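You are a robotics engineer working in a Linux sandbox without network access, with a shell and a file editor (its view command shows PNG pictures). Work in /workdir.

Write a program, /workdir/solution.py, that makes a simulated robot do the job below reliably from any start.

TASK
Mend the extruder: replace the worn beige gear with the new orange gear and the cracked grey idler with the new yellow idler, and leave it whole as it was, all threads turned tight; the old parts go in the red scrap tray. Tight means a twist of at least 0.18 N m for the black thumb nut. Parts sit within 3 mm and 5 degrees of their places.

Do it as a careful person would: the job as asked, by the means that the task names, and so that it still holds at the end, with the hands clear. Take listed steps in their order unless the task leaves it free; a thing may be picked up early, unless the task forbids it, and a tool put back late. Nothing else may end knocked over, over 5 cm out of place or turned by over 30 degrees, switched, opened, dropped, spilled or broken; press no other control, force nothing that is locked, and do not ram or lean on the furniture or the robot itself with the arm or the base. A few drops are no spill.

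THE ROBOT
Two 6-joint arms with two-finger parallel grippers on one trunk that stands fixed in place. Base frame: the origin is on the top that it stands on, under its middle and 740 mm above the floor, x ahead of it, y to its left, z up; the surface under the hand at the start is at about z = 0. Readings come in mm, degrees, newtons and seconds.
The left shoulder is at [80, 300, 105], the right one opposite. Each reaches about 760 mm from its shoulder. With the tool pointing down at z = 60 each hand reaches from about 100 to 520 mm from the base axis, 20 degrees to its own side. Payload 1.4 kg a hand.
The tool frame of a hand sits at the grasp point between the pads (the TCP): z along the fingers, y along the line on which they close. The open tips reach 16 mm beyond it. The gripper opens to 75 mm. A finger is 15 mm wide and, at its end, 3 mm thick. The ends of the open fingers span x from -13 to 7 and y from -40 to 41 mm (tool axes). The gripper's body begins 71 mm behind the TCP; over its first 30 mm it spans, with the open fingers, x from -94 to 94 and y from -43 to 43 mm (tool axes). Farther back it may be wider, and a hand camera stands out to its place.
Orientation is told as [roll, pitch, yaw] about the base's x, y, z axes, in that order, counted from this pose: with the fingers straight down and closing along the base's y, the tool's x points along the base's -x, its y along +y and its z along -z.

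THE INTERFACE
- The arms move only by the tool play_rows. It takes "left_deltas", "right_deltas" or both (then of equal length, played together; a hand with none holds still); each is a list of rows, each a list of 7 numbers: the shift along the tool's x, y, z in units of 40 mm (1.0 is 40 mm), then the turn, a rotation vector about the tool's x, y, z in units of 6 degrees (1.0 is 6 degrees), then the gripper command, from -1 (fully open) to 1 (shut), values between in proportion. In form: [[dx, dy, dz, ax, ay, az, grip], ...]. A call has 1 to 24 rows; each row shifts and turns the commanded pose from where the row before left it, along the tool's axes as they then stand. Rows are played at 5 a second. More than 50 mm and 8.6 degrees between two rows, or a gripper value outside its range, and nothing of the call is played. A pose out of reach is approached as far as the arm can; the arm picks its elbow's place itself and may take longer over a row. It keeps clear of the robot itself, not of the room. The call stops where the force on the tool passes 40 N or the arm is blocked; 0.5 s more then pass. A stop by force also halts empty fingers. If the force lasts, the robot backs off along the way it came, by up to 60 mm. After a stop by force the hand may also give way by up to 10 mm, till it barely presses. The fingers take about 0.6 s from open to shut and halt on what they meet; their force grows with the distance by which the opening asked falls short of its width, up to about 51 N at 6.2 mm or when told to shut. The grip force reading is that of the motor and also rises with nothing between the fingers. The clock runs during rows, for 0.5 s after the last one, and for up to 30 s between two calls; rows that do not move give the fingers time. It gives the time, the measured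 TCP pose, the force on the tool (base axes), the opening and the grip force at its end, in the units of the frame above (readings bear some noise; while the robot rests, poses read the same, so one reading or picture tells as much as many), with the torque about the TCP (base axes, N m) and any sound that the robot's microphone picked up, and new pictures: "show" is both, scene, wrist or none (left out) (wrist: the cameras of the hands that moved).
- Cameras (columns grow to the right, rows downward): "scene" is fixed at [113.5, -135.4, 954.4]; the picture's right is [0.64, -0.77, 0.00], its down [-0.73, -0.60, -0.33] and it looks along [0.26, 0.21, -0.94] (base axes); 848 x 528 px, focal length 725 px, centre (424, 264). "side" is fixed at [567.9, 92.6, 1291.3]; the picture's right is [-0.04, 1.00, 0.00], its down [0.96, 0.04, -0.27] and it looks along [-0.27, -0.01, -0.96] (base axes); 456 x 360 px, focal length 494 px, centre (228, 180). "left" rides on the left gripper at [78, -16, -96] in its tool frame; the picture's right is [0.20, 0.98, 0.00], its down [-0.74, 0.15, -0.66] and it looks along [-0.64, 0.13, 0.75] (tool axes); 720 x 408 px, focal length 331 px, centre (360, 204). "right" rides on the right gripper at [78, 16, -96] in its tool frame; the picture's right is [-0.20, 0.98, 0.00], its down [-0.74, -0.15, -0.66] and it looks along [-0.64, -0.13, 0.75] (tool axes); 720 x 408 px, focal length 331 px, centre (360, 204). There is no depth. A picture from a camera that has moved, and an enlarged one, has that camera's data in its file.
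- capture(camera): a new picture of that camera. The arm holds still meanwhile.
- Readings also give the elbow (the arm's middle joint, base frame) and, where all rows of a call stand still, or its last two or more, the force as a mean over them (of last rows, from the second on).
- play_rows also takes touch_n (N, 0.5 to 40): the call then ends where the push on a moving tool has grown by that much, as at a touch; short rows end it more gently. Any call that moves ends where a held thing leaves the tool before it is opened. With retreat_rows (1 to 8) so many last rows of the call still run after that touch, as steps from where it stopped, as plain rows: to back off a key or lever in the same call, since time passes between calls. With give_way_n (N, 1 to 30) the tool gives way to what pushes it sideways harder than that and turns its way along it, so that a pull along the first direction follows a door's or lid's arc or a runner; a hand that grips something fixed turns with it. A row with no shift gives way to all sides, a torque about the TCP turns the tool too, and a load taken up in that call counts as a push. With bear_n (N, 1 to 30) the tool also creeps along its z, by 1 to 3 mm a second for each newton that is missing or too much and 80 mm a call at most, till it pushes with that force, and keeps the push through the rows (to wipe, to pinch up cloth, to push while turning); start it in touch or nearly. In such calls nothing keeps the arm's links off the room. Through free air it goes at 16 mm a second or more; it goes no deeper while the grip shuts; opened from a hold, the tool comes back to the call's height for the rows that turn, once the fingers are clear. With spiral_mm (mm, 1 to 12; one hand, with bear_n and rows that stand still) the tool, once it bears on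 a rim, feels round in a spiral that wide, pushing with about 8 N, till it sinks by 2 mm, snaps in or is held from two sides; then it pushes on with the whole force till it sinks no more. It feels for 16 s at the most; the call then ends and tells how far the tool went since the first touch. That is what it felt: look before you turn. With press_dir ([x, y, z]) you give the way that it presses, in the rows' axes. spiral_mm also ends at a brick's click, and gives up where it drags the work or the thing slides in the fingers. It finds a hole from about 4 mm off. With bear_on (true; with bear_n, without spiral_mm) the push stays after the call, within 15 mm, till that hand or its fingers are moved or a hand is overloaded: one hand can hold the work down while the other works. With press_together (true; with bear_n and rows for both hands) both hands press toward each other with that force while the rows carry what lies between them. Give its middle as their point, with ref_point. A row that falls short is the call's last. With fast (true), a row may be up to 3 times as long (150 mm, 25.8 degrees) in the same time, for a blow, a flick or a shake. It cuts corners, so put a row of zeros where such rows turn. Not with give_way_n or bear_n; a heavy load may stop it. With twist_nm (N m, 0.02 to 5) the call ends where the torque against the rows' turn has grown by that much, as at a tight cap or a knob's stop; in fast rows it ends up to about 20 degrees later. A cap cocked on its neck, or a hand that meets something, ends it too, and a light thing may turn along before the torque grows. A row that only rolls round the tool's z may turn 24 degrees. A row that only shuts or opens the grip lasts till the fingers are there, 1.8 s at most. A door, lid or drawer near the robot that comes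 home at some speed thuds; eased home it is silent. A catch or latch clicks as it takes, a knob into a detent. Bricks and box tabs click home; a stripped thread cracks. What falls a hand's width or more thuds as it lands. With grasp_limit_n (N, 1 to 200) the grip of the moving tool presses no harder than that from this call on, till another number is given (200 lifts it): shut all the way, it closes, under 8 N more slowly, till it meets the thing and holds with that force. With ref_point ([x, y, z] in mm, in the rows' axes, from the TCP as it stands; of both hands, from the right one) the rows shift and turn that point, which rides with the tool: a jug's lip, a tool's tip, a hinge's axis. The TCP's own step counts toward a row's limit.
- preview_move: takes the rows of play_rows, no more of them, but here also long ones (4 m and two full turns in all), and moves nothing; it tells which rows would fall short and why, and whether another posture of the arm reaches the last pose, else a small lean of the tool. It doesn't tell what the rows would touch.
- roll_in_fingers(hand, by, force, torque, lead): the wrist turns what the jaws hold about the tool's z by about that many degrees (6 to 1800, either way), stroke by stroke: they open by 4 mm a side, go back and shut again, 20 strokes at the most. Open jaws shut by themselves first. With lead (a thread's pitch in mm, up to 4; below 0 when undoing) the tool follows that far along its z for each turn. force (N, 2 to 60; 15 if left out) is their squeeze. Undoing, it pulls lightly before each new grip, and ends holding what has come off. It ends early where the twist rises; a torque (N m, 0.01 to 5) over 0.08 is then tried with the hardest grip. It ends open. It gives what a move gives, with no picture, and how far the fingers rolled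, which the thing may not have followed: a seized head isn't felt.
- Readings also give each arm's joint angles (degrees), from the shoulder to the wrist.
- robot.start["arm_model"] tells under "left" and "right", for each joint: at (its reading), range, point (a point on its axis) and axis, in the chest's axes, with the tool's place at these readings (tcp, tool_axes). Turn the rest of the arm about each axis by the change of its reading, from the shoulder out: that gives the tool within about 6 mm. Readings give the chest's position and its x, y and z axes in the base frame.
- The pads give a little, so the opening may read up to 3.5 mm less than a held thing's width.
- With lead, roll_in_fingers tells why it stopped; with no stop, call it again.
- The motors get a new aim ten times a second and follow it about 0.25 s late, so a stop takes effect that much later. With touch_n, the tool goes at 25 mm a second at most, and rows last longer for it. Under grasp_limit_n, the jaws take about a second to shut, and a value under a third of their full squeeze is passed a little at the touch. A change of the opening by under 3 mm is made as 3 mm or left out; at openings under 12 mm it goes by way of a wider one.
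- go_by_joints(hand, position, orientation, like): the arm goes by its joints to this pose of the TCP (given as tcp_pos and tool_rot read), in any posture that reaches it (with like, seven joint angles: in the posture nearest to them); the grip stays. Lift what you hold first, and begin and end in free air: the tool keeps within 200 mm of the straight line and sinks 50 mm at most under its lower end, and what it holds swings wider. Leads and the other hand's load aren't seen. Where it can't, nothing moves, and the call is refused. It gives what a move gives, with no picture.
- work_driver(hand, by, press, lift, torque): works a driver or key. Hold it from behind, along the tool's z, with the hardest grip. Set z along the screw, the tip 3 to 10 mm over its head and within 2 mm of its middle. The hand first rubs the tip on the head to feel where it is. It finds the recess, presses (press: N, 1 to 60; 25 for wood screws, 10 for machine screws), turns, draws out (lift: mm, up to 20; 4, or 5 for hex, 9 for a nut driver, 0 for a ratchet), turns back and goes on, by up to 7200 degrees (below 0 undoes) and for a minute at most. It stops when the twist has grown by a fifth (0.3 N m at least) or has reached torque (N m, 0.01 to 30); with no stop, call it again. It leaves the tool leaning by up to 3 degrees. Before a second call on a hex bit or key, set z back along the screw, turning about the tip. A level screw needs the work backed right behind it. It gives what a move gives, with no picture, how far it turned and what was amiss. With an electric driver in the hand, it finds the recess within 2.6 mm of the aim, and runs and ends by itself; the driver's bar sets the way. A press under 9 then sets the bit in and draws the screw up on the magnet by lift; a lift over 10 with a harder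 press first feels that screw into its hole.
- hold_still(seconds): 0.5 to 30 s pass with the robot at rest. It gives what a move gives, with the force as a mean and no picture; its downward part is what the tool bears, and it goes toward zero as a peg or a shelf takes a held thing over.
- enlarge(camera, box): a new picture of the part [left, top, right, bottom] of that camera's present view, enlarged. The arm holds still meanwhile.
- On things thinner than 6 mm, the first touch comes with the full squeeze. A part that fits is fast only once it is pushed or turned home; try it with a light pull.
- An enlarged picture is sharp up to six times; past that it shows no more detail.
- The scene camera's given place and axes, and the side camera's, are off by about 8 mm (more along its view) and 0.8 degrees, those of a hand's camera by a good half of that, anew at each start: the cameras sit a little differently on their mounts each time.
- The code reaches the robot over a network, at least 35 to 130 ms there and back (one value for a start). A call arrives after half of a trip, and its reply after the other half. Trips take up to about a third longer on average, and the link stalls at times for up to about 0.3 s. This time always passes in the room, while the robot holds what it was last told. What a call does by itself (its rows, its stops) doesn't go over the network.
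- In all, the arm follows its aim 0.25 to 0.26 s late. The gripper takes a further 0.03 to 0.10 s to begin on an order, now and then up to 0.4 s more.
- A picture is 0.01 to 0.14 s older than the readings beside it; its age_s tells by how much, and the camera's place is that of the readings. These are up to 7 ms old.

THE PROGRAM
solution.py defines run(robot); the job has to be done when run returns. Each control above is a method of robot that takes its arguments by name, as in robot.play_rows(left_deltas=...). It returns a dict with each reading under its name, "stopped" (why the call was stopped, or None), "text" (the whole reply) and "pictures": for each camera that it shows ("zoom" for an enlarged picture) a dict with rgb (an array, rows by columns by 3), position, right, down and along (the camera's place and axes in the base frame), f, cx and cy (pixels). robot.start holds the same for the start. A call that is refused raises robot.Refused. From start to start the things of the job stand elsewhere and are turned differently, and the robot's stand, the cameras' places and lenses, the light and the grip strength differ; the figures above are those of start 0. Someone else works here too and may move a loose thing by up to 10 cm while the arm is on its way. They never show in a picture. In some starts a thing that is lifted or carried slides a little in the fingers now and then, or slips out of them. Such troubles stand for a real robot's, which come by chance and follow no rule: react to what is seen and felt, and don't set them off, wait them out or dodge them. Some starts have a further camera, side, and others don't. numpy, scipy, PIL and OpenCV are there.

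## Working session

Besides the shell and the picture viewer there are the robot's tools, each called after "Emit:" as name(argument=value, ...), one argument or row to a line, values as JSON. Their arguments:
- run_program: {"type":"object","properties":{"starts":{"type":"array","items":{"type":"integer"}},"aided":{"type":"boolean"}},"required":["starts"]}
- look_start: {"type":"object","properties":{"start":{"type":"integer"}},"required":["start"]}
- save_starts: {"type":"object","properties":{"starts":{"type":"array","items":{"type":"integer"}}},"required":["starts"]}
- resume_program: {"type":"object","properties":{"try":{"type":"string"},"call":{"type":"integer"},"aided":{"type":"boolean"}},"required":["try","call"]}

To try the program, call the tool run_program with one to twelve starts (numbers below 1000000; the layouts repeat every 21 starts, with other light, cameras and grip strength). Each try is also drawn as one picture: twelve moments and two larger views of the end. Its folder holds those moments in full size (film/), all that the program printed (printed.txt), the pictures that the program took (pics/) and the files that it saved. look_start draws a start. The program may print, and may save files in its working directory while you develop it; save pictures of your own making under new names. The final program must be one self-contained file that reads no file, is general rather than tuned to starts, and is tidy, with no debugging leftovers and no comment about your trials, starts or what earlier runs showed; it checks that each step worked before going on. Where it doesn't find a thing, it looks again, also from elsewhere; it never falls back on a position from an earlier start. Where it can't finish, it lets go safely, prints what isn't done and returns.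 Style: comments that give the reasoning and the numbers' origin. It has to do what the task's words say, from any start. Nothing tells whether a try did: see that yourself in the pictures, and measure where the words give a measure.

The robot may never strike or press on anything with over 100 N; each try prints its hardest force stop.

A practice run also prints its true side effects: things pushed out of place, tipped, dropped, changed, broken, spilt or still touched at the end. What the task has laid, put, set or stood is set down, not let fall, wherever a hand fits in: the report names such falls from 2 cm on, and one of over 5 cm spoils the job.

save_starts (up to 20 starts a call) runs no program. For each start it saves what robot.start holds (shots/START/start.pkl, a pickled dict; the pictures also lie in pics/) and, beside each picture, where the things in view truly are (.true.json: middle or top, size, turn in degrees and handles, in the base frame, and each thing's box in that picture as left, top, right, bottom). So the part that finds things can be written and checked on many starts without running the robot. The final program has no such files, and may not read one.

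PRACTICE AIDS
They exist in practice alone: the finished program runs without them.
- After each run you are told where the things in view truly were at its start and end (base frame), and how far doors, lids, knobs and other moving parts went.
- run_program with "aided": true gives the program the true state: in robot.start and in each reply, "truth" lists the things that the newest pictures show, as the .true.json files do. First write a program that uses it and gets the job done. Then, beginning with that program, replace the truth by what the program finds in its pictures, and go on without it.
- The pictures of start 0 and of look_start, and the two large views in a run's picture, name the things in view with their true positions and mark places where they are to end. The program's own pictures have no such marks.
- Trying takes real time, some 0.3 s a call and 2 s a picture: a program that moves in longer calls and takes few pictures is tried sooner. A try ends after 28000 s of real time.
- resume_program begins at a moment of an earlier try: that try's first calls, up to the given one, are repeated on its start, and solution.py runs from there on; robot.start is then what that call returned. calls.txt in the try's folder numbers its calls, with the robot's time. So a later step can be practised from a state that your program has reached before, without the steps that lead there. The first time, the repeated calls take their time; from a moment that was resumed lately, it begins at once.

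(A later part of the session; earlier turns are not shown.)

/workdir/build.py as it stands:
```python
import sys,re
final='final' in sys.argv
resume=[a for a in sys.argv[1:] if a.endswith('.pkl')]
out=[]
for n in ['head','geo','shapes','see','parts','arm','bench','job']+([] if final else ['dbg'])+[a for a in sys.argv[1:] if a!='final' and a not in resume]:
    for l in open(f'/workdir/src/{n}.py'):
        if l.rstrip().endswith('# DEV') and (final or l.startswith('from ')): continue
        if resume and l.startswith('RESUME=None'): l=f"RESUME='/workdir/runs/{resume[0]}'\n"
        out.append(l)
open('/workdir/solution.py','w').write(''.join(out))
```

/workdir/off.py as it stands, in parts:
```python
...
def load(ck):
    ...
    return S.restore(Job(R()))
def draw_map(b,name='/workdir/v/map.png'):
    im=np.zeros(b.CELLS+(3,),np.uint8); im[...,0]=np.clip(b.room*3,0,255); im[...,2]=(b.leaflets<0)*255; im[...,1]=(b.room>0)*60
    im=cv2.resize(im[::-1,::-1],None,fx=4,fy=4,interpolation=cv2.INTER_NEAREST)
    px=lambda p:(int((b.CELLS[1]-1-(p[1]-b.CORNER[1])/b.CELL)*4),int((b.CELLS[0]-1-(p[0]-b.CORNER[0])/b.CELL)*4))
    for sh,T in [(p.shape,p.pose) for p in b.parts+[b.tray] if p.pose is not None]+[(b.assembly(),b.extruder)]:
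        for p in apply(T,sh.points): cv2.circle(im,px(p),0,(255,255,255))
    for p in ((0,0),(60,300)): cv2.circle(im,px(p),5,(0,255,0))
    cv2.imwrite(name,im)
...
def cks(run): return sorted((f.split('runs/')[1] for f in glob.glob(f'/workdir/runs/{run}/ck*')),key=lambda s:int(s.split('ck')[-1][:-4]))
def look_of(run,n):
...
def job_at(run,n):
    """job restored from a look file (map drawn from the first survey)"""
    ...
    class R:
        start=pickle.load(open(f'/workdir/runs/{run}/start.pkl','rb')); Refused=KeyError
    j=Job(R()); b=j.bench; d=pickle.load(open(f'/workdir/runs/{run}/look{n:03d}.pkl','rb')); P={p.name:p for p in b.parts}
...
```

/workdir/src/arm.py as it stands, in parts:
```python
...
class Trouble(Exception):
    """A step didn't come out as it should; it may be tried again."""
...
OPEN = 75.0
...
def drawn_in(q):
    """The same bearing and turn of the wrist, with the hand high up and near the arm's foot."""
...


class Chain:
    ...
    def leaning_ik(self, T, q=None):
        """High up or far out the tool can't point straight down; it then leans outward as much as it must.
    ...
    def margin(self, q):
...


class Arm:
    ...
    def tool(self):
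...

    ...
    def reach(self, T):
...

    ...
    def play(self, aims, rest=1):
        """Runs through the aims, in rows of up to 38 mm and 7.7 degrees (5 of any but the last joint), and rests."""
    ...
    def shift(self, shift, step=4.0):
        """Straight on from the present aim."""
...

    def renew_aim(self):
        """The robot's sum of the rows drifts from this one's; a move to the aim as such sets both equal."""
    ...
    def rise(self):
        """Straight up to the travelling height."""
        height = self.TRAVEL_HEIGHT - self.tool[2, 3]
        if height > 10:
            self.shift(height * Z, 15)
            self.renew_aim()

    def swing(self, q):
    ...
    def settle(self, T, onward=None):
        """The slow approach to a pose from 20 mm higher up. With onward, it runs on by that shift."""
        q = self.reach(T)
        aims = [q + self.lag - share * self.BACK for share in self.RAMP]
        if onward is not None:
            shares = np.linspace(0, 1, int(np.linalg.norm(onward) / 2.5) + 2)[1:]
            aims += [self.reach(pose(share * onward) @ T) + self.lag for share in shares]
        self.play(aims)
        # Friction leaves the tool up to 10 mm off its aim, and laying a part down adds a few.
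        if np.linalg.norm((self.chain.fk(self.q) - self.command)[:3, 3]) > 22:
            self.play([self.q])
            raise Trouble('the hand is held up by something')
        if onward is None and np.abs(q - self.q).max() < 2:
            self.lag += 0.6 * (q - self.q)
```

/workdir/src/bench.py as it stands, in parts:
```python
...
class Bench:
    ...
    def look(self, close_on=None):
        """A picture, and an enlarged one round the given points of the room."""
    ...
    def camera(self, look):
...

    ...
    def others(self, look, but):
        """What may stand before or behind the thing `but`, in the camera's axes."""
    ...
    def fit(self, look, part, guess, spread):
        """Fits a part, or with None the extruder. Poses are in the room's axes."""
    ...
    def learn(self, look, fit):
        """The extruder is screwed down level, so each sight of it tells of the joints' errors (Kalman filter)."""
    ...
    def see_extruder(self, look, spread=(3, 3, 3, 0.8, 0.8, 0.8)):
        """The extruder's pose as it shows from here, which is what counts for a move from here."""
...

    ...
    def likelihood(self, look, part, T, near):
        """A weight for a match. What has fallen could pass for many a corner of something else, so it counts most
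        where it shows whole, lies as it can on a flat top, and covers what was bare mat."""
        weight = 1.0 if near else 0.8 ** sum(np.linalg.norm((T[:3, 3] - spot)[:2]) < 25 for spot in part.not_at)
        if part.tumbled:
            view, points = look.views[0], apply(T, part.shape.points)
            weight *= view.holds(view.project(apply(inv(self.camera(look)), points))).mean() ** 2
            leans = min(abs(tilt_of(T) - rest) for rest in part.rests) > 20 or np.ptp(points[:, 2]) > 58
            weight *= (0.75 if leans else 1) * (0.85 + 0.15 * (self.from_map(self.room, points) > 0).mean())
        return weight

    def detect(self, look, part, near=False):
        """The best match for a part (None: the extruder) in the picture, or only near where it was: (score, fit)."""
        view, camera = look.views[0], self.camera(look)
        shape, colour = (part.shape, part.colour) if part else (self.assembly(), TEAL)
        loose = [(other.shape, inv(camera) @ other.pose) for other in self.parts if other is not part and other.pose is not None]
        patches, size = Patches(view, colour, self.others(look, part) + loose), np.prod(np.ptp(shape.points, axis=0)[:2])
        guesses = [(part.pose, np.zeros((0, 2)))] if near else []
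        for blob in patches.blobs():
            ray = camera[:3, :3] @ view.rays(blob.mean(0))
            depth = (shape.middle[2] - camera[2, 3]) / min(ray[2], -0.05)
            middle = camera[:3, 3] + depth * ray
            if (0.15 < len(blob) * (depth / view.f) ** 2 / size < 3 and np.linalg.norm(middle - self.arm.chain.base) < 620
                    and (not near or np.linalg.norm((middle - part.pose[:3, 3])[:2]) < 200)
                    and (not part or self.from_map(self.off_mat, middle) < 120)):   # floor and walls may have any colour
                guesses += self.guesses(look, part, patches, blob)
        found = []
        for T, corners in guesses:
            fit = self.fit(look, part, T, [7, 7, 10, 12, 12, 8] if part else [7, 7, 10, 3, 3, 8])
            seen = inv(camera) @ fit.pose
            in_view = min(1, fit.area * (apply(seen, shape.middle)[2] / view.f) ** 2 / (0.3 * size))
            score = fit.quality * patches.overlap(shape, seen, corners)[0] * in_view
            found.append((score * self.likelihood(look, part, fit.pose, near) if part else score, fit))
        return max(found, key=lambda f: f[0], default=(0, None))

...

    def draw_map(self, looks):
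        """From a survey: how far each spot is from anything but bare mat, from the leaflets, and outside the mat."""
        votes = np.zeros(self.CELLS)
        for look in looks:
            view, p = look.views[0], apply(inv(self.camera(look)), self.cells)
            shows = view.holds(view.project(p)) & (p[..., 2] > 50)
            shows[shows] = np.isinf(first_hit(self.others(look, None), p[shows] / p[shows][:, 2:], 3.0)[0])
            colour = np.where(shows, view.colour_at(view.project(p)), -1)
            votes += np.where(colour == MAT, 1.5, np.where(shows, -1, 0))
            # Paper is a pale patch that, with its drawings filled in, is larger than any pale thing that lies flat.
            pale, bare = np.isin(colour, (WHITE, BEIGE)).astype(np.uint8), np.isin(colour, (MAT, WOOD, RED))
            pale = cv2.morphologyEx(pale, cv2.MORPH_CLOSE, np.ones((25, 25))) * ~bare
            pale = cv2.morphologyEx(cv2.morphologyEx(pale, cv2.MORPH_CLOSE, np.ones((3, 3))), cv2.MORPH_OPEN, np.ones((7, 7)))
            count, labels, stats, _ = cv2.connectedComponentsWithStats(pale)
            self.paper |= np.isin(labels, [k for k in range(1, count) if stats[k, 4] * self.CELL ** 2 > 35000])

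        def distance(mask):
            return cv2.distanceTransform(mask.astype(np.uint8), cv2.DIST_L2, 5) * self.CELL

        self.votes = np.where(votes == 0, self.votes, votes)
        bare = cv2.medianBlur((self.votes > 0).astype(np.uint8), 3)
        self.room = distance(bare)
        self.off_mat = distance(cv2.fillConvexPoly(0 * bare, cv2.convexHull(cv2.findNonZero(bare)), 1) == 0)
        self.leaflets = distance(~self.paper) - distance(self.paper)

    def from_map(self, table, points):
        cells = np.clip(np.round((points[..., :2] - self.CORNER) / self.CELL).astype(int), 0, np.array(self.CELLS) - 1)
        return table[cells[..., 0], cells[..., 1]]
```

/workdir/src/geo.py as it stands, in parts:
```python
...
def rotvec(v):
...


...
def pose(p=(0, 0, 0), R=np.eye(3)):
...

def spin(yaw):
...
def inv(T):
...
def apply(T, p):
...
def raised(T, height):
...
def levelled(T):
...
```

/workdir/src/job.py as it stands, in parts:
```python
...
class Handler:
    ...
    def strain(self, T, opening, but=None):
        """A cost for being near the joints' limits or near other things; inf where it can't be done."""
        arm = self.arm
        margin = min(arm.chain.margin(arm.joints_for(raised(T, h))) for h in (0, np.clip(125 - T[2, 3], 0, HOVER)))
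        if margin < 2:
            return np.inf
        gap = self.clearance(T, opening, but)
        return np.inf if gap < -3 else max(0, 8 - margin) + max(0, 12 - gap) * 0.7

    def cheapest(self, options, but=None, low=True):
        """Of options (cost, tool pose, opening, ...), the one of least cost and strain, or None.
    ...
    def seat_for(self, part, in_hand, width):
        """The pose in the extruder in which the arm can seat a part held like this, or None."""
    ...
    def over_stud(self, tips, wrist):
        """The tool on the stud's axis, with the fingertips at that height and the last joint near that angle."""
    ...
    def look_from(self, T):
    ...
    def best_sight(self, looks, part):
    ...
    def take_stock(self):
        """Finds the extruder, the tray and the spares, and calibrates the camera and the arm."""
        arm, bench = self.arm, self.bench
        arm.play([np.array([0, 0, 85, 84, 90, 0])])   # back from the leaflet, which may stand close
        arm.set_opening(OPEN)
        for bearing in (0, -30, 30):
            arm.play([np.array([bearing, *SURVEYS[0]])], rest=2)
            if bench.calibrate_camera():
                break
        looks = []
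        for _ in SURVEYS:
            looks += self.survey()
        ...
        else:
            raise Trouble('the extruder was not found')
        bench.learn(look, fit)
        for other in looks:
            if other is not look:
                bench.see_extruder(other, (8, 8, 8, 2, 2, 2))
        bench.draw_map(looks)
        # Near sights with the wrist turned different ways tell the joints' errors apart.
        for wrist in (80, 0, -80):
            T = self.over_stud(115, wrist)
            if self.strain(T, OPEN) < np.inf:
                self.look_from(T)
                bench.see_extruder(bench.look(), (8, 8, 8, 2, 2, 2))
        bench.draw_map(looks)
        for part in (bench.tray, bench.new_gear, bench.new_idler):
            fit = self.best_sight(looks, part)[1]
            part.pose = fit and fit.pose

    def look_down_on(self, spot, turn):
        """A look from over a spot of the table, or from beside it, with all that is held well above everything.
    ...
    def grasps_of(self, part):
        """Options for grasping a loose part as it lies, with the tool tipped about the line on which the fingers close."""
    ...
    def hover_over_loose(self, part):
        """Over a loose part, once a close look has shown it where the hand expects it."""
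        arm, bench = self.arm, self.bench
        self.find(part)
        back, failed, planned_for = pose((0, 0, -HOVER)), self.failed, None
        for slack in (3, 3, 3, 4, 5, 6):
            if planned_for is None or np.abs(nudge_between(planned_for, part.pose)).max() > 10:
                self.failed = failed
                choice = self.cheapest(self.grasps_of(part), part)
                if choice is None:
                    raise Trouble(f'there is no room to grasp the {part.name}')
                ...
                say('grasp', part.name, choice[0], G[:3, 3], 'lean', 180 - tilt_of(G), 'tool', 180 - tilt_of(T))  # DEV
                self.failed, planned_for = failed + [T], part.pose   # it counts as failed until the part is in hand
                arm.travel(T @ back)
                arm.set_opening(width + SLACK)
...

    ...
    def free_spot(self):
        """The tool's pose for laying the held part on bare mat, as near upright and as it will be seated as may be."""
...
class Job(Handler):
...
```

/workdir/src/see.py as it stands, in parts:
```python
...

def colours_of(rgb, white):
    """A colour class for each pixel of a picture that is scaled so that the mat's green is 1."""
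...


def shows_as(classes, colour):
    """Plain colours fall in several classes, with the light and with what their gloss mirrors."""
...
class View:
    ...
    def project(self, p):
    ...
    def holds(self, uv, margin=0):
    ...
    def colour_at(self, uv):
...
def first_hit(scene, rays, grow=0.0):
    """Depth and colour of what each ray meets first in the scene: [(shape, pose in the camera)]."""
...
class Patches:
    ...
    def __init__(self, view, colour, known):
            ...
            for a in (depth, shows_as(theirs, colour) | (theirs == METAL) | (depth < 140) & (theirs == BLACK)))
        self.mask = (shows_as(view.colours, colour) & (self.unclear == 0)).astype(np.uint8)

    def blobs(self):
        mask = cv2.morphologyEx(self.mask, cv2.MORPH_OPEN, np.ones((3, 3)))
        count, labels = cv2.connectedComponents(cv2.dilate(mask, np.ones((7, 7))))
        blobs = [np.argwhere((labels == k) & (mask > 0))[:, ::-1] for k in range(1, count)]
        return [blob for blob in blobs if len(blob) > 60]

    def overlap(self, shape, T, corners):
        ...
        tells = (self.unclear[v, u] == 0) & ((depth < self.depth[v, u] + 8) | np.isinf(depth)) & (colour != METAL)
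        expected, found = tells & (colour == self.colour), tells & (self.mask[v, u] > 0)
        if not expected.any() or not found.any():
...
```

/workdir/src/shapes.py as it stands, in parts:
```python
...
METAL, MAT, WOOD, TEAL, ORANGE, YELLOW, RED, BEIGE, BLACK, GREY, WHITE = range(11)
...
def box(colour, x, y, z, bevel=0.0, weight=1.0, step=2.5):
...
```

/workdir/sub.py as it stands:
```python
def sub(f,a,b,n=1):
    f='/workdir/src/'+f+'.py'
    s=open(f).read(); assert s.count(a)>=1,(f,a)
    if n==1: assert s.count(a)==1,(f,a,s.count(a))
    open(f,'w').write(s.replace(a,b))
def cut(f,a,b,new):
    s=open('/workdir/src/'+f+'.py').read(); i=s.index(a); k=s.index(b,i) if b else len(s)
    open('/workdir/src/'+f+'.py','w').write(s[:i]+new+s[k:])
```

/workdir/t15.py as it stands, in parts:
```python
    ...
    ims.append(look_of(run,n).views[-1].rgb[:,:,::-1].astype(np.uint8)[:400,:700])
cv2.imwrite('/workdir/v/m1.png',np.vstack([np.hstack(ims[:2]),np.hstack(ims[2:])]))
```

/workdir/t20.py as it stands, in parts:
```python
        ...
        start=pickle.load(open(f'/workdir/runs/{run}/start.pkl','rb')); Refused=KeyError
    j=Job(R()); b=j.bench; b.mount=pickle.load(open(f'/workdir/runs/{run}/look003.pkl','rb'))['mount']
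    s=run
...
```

```bash
cd /workdir && python3 - <<'E'
from sub import sub
sub('arm','''        """Straight up to the travelling height."""
        height = self.TRAVEL_HEIGHT - self.tool[2, 3]
        if height > 10:
            self.shift(height * Z, 15)
            self.renew_aim()
''','''        """Straight up to the travelling height, or as far as the arm can keep to that line and on by the joints."""
        height, aims = self.TRAVEL_HEIGHT - self.tool[2, 3], []
        if height < 10:
            return
        try:
            for h in np.linspace(0, height, int(height / 15) + 2)[1:]:
                aims.append(self.chain.leaning_ik(raised(self.command, h), self.aim))
        except Trouble:
            aims.append(drawn_in(self.aim))
        self.play(aims)
        self.renew_aim()
''')
sub('arm','''        q = self.reach(T)
        aims = [q + self.lag - share''','''        q = self.reach(T)
        if self.chain.margin(q) < -4:
            raise Trouble('a place is beyond the range of a joint')
        aims = [q + self.lag - share''')
sub('job','''                self.failed, planned_for = failed + [T], part.pose   # it counts as failed until the part is in hand
''','''                self.failed = failed + [T]             # it counts as failed until the part is in hand
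                part.pose = planned_for = T @ inv(G)   # a round part's yaw is taken to suit the grasp
''')
sub('bench','''        """A weight for a match. What has fallen could pass for many a corner of something else, so it counts most
        where it shows whole, lies as it can on a flat top, and covers what was bare mat."""
        weight =''','''        """A weight for a match. What has fallen could pass for many a corner of something else, so it counts most
        where it shows whole, lies as it can on a flat top, and covers what was bare mat."""
        view, seen = look.views[0], inv(self.camera(look)) @ T
        if part is None:   # the leaflet has drawings of the extruder, but only the thing itself has mat round its foot
            around = apply(seen, box(MAT, (-62, 62), (-90, 70), (0, 1)).edges[:, 0])
            return min(0.4 + 2 * (view.colour_at(view.project(around)) == MAT).mean(), 1.0)
        weight =''')
sub('bench','''            view, points = look.views[0], apply(T, part.shape.points)
            weight *= view.holds(view.project(apply(inv(self.camera(look)), points))).mean() ** 2
''','''            points = apply(T, part.shape.points)
            weight *= view.holds(view.project(apply(seen, part.shape.points))).mean() ** 2
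''')
sub('bench',"found.append((score * self.likelihood(look, part, fit.pose, near) if part else score, fit))","found.append((score * self.likelihood(look, part, fit.pose, near), fit))")
sub('job','''        arm, bench = self.arm, self.bench
        arm.play([np.array([0, 0, 85, 84, 90, 0])])''','''        arm = self.arm
        bench = self.bench = Bench(self.robot, arm)
        arm.error[:] = 0
        arm.play([np.array([0, 0, 85, 84, 90, 0])])''')
sub('job','''        for wrist in (80, 0, -80):
            T = self.over_stud(115, wrist)
            if self.strain(T, OPEN) < np.inf:
                self.look_from(T)
                bench.see_extruder(bench.look(), (8, 8, 8, 2, 2, 2))
''','''        sights = 0
        for wrist in (80, 0, -80):
            T = self.over_stud(115, wrist)
            if self.strain(T, OPEN) < np.inf:
                self.look_from(T)
                sights += bench.see_extruder(bench.look(), (8, 8, 8, 2, 2, 2)) is not None
        if not sights:
            raise Trouble('what looked like the extruder does not from near by')
''')
E
python3 build.py; (python3 t20.py 0 > /tmp/a0 & python3 t20.py 1 > /tmp/a1; wait); sort /tmp/a0 /tmp/a1 | sed 's/ mat.*//; s/_start/:/' | paste - - - | column -t -s$'\t'
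```

```text
bash: column: command not found
```

```bash
cd /workdir && cat > t22.py <<'E'
from off import *
ims=[]
for run in sys.argv[1:]:
    class R:
        start=pickle.load(open(f'/workdir/runs/{run}/start.pkl','rb')); Refused=KeyError
    j=Job(R()); b=j.bench; b.mount=pickle.load(open(f'/workdir/runs/{run}/look003.pkl','rb'))['mount']
    looks=[look_of(run,n) for n in range(2,8)]; look,fit=j.best_sight(looks,None); QUIET[0]=True; b.learn(look,fit)
    for o in looks:
        if o is not look: b.see_extruder(o,(8,8,8,2,2,2))
    b.draw_map(looks); draw_map(b); im=cv2.resize(cv2.imread('/workdir/v/map.png'),None,fx=.4,fy=.4,interpolation=cv2.INTER_AREA); cv2.putText(im,run,(5,15),0,.5,(255,255,255)); ims.append(im)
while len(ims)%4: ims.append(0*ims[0])
cv2.imwrite('/workdir/v/m1.png',np.vstack([np.hstack(ims[i:i+4]) for i in range(0,len(ims),4)]))
E
python3 t22.py 041_start{40,41,42,43,44,45,46,47,48,49,50,51}
```

```text
(no output)
```

View /workdir/v/m1.png

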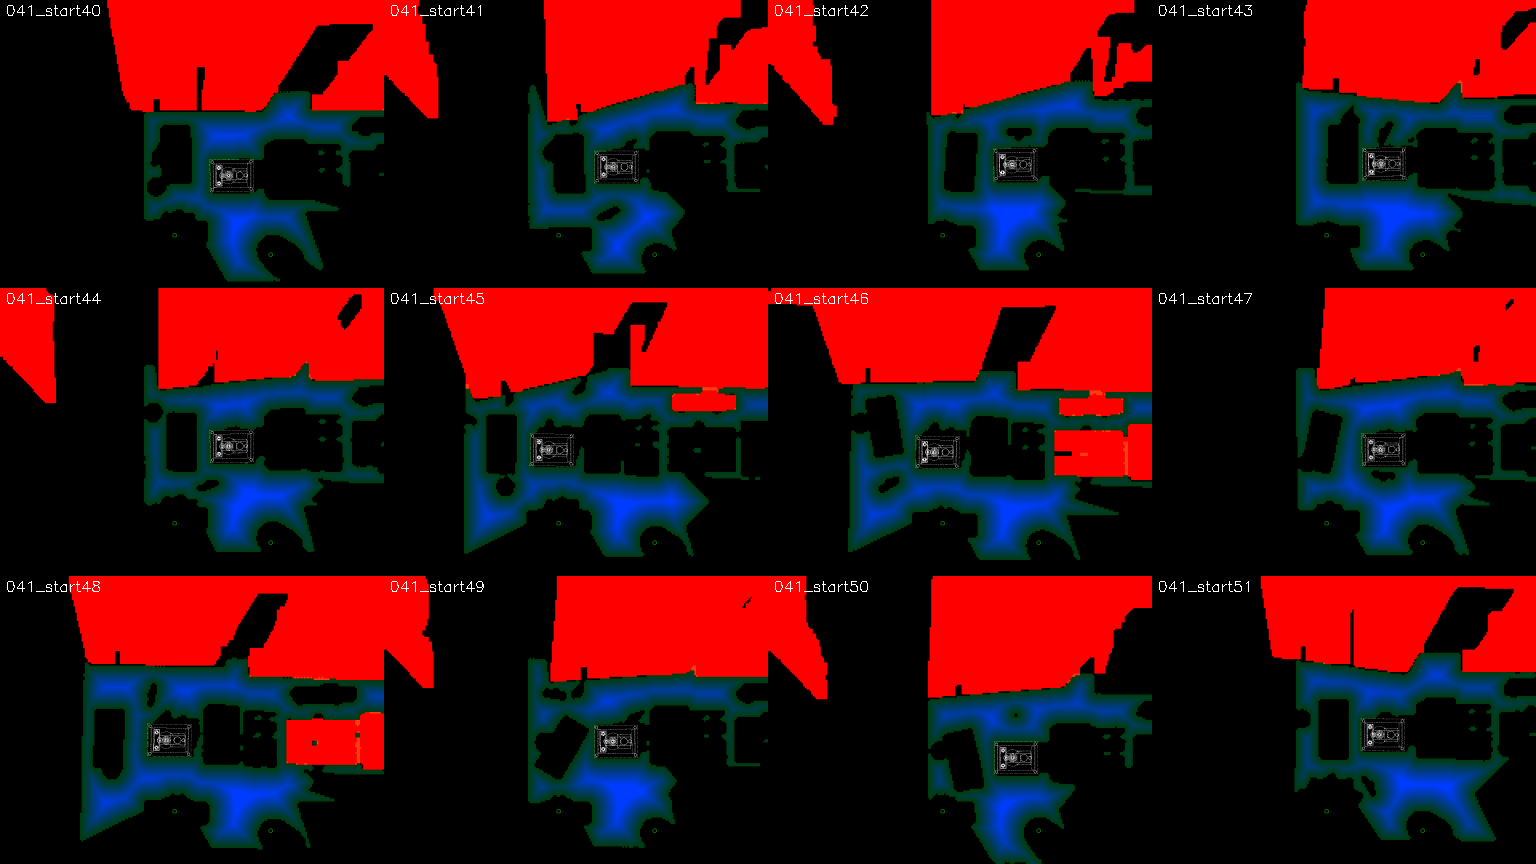

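```bash
cd /workdir && sort /tmp/a0 /tmp/a1 | sed 's/ mat.*//; s/.*_start//' | awk '{m=0; l=""; for(i=2;i<=NF;i++){ if($i ~ /LEAF/) l=$i; else if($i>m) m=$i}; printf "%s:%s%s ", $1, m, l} END{print ""}'; grep -h -E "^sight" runs/041_*/log.txt runs/036_*/log.txt runs/035_*/log.txt | awk '{k=$2" "$3; if($2=="None") next; a[k]=a[k]" "$4} END{for(k in a) print k":"a[k]}'; grep -h -E "^down on" runs/041_*/log.txt runs/036_*/log.txt | grep -v closer | sed 's/\[.*//' | awk '{v=$NF; $NF=""; if(v<0.55) print $0, v}' | sort | uniq -c
```

```text
2:0.76 3:0.80 4:0.79 5:0.75 6:0.83 7:0.72 10:0.67 11:0.60 12:0.74 13:0.70 14:0.86 15:0.82 16:0.73 17:0.80 18:0.69 19:0.71 8:0.78 9:0.74 20:0.68 29:0.80 33:0.80 34:0.69 37:0.80 39:0.75 21:0.79 22:0.71 23:0.75 24:0.82 25:0.79 26:0.69 27:0.86 28:0.77 30:0.76 31:0.71 32:0.67 35:0.65 40:0.70 41:0.66 42:0.82 43:0.64 44:0.77 45:0.82 46:0.79 47:0.71 48:0.82 49:0.70 50:0.76 51:0.71 
new gear: 0.74 0.82 0.83 0.88 0.89 0.78 0.77 0.73 0.86 0.83 0.79 0.77 0.83 0.88 0.85 0.82 0.88 0.78 0.85 0.84 0.82 0.83 0.82 0.70 0.79 0.81 0.77 0.77 0.72 0.80
new idler: 0.76 0.83 0.72 0.72 0.79 0.80 0.79 0.75 0.86 0.84 0.85 0.88 0.73 0.77 0.79 0.80 0.84 0.77 0.85 0.80 0.91 0.85 0.87 0.79 0.79 0.87 0.67 0.80 0.78 0.80
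thumb nut: 0.56 0.60 0.51 0.45 0.50 0.40 0.43 0.39 0.40 0.37 0.46 0.36 0.37 0.38 0.36 0.46 0.37 0.41 0.39 0.41 0.39 0.38 0.37 0.33 0.38 0.32 0.33 0.42 0.37 0.40 0.33 0.31 0.37 0.38 0.34 0.38 0.38 0.34 0.34 0.37 0.35 0.37 0.84
scrap tray: 0.74 0.72 0.79 0.62 0.80 0.81 0.72 0.63 0.77 0.68 0.77 0.74 0.73 0.70 0.66 0.80 0.75 0.73 0.77 0.59 0.77 0.76 0.68 0.79 0.70 0.67 0.77 0.70 0.63 0.72
      1 down on cover  0.51
      1 down on thumb nut  0.02
      1 down on thumb nut  0.15
      1 down on thumb nut  0.16
      1 down on thumb nut  0.17
      1 down on thumb nut  0.18
      1 down on thumb nut  0.21
      5 down on thumb nut  0.24
      1 down on thumb nut  0.25
      1 down on thumb nut  0.29
      1 down on thumb nut  0.30
      1 down on thumb nut  0.31
      1 down on thumb nut  0.32
      2 down on thumb nut  0.34
```

```bash
cd /workdir && cat > t23.py <<'E'
from off import *
import collections
def near(s,T):
    try: [s.reach(pose(shift)@T) for shift in ((150-T[2,3])*Z,-25*T[:3,2],-3*Z)]
    except Trouble: return np.inf
    return 0
Arm.nearness_to_body=near
runs=[f'041_start{s}' for s in (40,41,42,44,45,46,47,48,49,50,51)]+[f'035_start{s}' for s in (33,34,37,39)]+[f'036_start{s}' for s in (22,31,32,35)]+['027_start15','027_start17']
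rng=np.random.default_rng(int(sys.argv[1])); tot=collections.Counter()
for run in runs[int(sys.argv[1])::2]:
    for f in sorted(glob.glob(f'/workdir/runs/{run}/look*.pkl'))[10:]:
        d=pickle.load(open(f,'rb'))
        if not d['stack'] and not d['held']: break
    j=job_at(run,int(f[-7:-4])); b=j.bench; a=j.arm; a.holding=False
    j.look_from=lambda T:None; b.look=lambda *k:True
    for p in b.whole:
        home=p.pose
        if home is None: b.stack.append(p); continue
        for k in range(6):
            for _ in range(200):
                T=pose(rotvec(rng.uniform(0,360)*Z)@X*rng.uniform(30,100))@levelled(home)@spin(rng.uniform(-30,30)); T[2,3]=0
                P=apply(T,p.shape.points[::5]); free=(b.from_map(b.room,P)>0)|((b.from_map(b.off_mat,P)>0)&(b.from_map(b.leaflets,P)>5))
                if free.all() and np.linalg.norm(P[:,:2],axis=1).min()>62 and np.linalg.norm((P-a.chain.base)[:,:2],axis=1).min()>75 and all(o.shape.distance(apply(inv(o.pose),P)).min()>2 for o in b.parts if o is not p and o.pose is not None): break
            else: continue
            p.pose=T; tot['n']+=1; why=None
            if not j.look_down_on(apply(T,p.shape.middle),0): why='no look'
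            else:
                c=j.cheapest(j.grasps_of(p),p)
                if c is None: why='no grasp'
                elif j.seat_for(p,inv(c[3]),c[4]) is None:
                    b.held,b.in_hand,a.opening,p.pose=p,inv(c[3]),c[4],None; tot['detour']+=1
                    try: j.free_spot()
                    except Trouble: why='no spot'
                    b.held=None
            if why: tot[why]+=1; print(run,p.name,why,T[:2,3].round(),'leaflet',b.from_map(b.leaflets,T[:3,3]).round(),flush=True)
        p.pose=None; b.stack.append(p)
print(tot)
E
(timeout 570 python3 t23.py 0 > /tmp/a0 2>&1 & timeout 570 python3 t23.py 1 > /tmp/a1 2>&1; wait); cat /tmp/a0 /tmp/a1 | tail -40
```

```text
041_start42 new gear no grasp [321. 165.] leaflet 35.0
041_start42 new gear no grasp [299. 171.] leaflet 30.0
041_start42 new gear no look [357. 317.] leaflet 30.0
041_start42 new gear no look [358. 316.] leaflet 30.0
041_start42 new gear no grasp [303. 168.] leaflet 30.0
Counter({'n': 264, 'detour': 8, 'no grasp': 3, 'no look': 2})
036_start22 new idler no grasp [452. 103.] leaflet 40.0
Counter({'n': 240, 'detour': 15, 'no grasp': 1})
```

```bash
cd /workdir && cat > t24.py <<'E'
from off import *
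j=job_at('041_start42',27); draw_map(j.bench); m=cv2.resize(cv2.imread('/workdir/v/map.png'),(544,408))
PAL=np.array([(128,128,128),(200,80,0),(60,140,200),(160,160,0),(0,120,255),(0,255,255),(0,0,255),(170,220,240),(0,0,0),(128,128,128),(255,255,255)],np.uint8)
rows=[]
for n in (3,4):
    v=look_of('041_start42',n).views[0]; rows.append(np.hstack([v.rgb[:,:,::-1].astype(np.uint8),PAL[v.colours],m]))
    j2=load(cks('041_start42')[2]); draw_map(j2.bench); m=cv2.resize(cv2.imread('/workdir/v/map.png'),(544,408))
cv2.imwrite('/workdir/v/m1.png',cv2.resize(np.vstack(rows),None,fx=.8,fy=.8,interpolation=cv2.INTER_AREA))
E
python3 t24.py
```

```text
(no output)
```

View /workdir/v/m1.png

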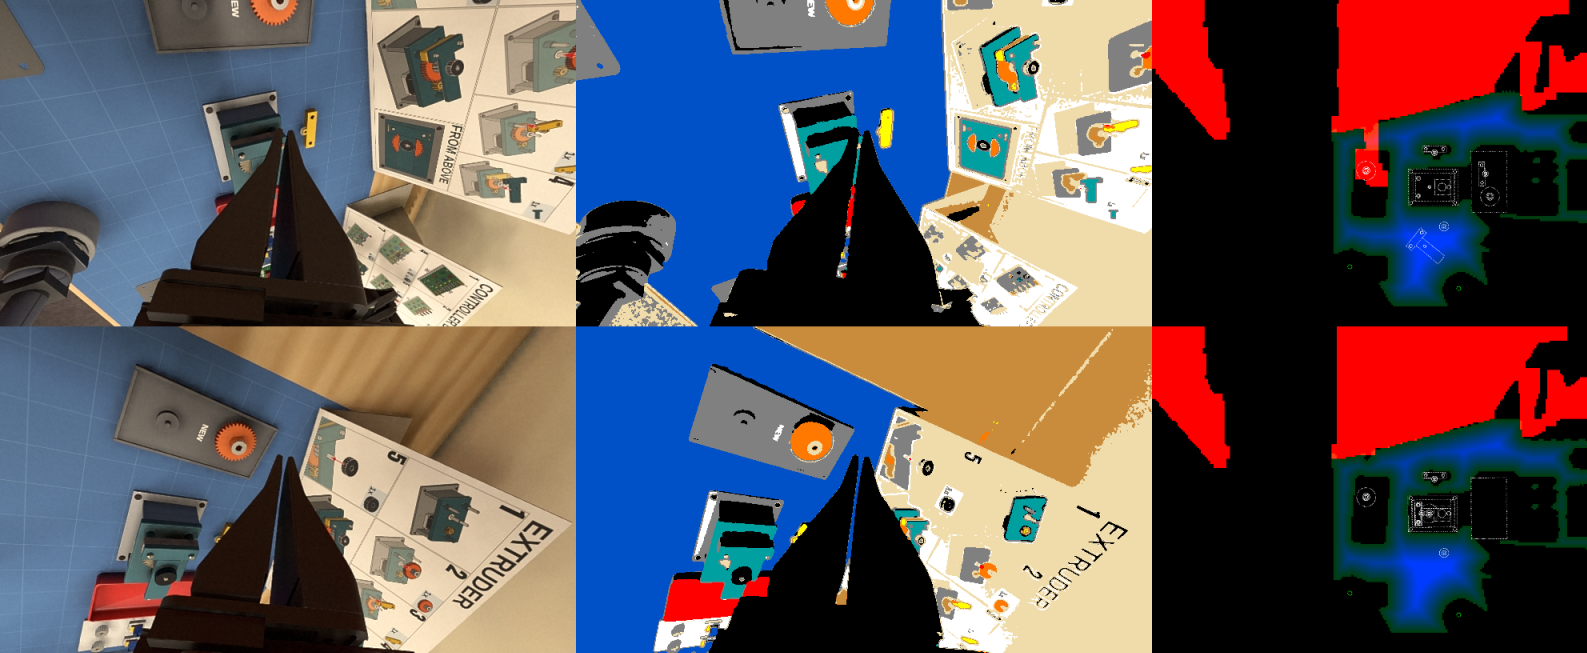

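```bash
cd /workdir && python3 - <<'E'
s=open('src/bench.py').read()
a=s.index("    def draw_map(self, looks):"); b=s.index("    def from_map(")
s=s[:a]+'''    def laid_flat(self, look):
        """The colour that the picture shows for each cell of the map, or -1."""
        view, p = look.views[0], apply(inv(self.camera(look)), self.cells)
        shows = view.holds(view.project(p)) & (p[..., 2] > 50)
        shows[shows] = np.isinf(first_hit(self.others(look, None), p[shows] / p[shows][:, 2:], 3.0)[0])
        return np.where(shows, view.colour_at(view.project(p)).astype(int), -1)

    def draw_map(self, looks):
        """From a survey: how far each spot is from anything but bare mat, from the leaflets, and outside the mat."""
        def distance(mask):
            return cv2.distanceTransform(mask.astype(np.uint8), cv2.DIST_L2, 5) * self.CELL

        def larger_than(mask, area):
            labels = cv2.connectedComponents(mask.astype(np.uint8))[1]
            return (labels > 0) & (np.bincount(labels.ravel())[labels] * self.CELL ** 2 > area)

        colours = np.array([self.laid_flat(look) for look in looks])
        votes = np.select([colours == MAT, colours >= 0], [1.5, -1]).sum(0)
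        self.votes = np.where(votes == 0, self.votes, votes)
        bare = cv2.medianBlur((self.votes > 0).astype(np.uint8), 3)
        for colour in colours:
            # Paper is a pale patch that, with its drawings filled in, is larger than any pale thing that lies flat.
            pale = closed(larger_than(closed(np.isin(colour, (WHITE, BEIGE)), 3), 5000), 25)
            pale &= ~np.isin(colour, (MAT, WOOD, RED)) & (bare == 0)
            self.paper |= larger_than(opened(closed(pale, 3), 7), 35000)
        self.room = distance(bare)
        self.off_mat = distance(cv2.fillConvexPoly(0 * bare, cv2.convexHull(cv2.findNonZero(bare)), 1) == 0)
        self.leaflets = distance(~self.paper) - distance(self.paper)

'''+s[b:]
open('src/bench.py','w').write(s)
from sub import sub
sub('see','''def colours_of(rgb, white):''','''def closed(mask, size):
    return cv2.morphologyEx(mask.astype(np.uint8), cv2.MORPH_CLOSE, np.ones((size, size))) > 0


def opened(mask, size):
    return ~closed(~mask, size)


def colours_of(rgb, white):''')
sub('see','''        self.mask = (shows_as(view.colours, colour) & (self.unclear == 0)).astype(np.uint8)
''','''        self.mask = shows_as(view.colours, colour) & (self.unclear == 0)
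''')
sub('see','''        mask = cv2.morphologyEx(self.mask, cv2.MORPH_OPEN, np.ones((3, 3)))
        count, labels = cv2.connectedComponents(cv2.dilate(mask, np.ones((7, 7))))
        blobs = [np.argwhere((labels == k) & (mask > 0))[:, ::-1] for k in range(1, count)]
''','''        mask = opened(self.mask, 3)
        count, labels = cv2.connectedComponents(cv2.dilate(mask.astype(np.uint8), np.ones((7, 7))))
        blobs = [np.argwhere((labels == k) & mask)[:, ::-1] for k in range(1, count)]
''')
sub('see',"tells & (self.mask[v, u] > 0)","tells & self.mask[v, u]")
E
python3 build.py; cat > t25.py <<'E'
from off import *
runs=sorted(r.split('/')[-1] for p in ('024','027','035','036','041') for r in glob.glob(f'/workdir/runs/{p}_*'))
ims=[]
for run in runs:
    if run=='041_start43': continue
    j=job_at(run,11); b=j.bench; draw_map(b); im=cv2.resize(cv2.imread('/workdir/v/map.png')[100:700,40:800],None,fx=.27,fy=.27,interpolation=cv2.INTER_AREA); cv2.putText(im,run[9:],(2,155),0,.45,(255,255,255)); ims.append(im)
while len(ims)%8: ims.append(0*ims[0])
cv2.imwrite('/workdir/v/m1.png',np.vstack([np.hstack(ims[i:i+8]) for i in range(0,len(ims),8)]))
E
time python3 t25.py
```

```text
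real	0m48.021s
user	1m23.534s
sys	0m4.174s
```

View /workdir/v/m1.png

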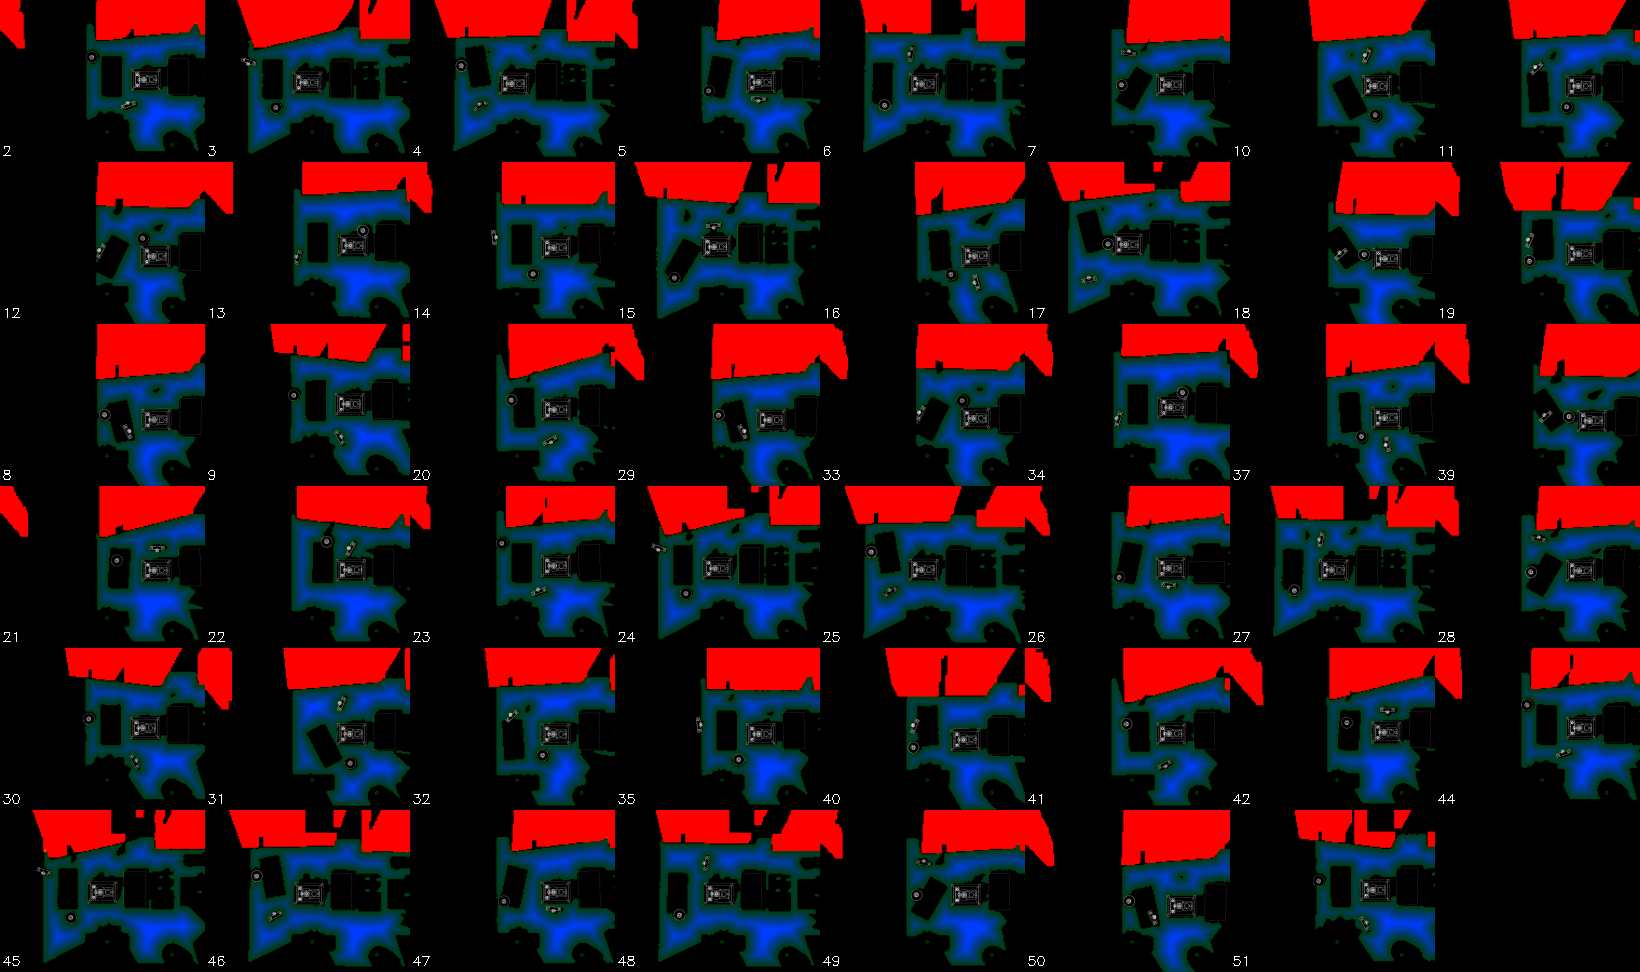

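```bash
cd /workdir && mkdir -p old/v7 && cp src/*.py old/v7/ && python3 build.py
```

```text
(no output)
```

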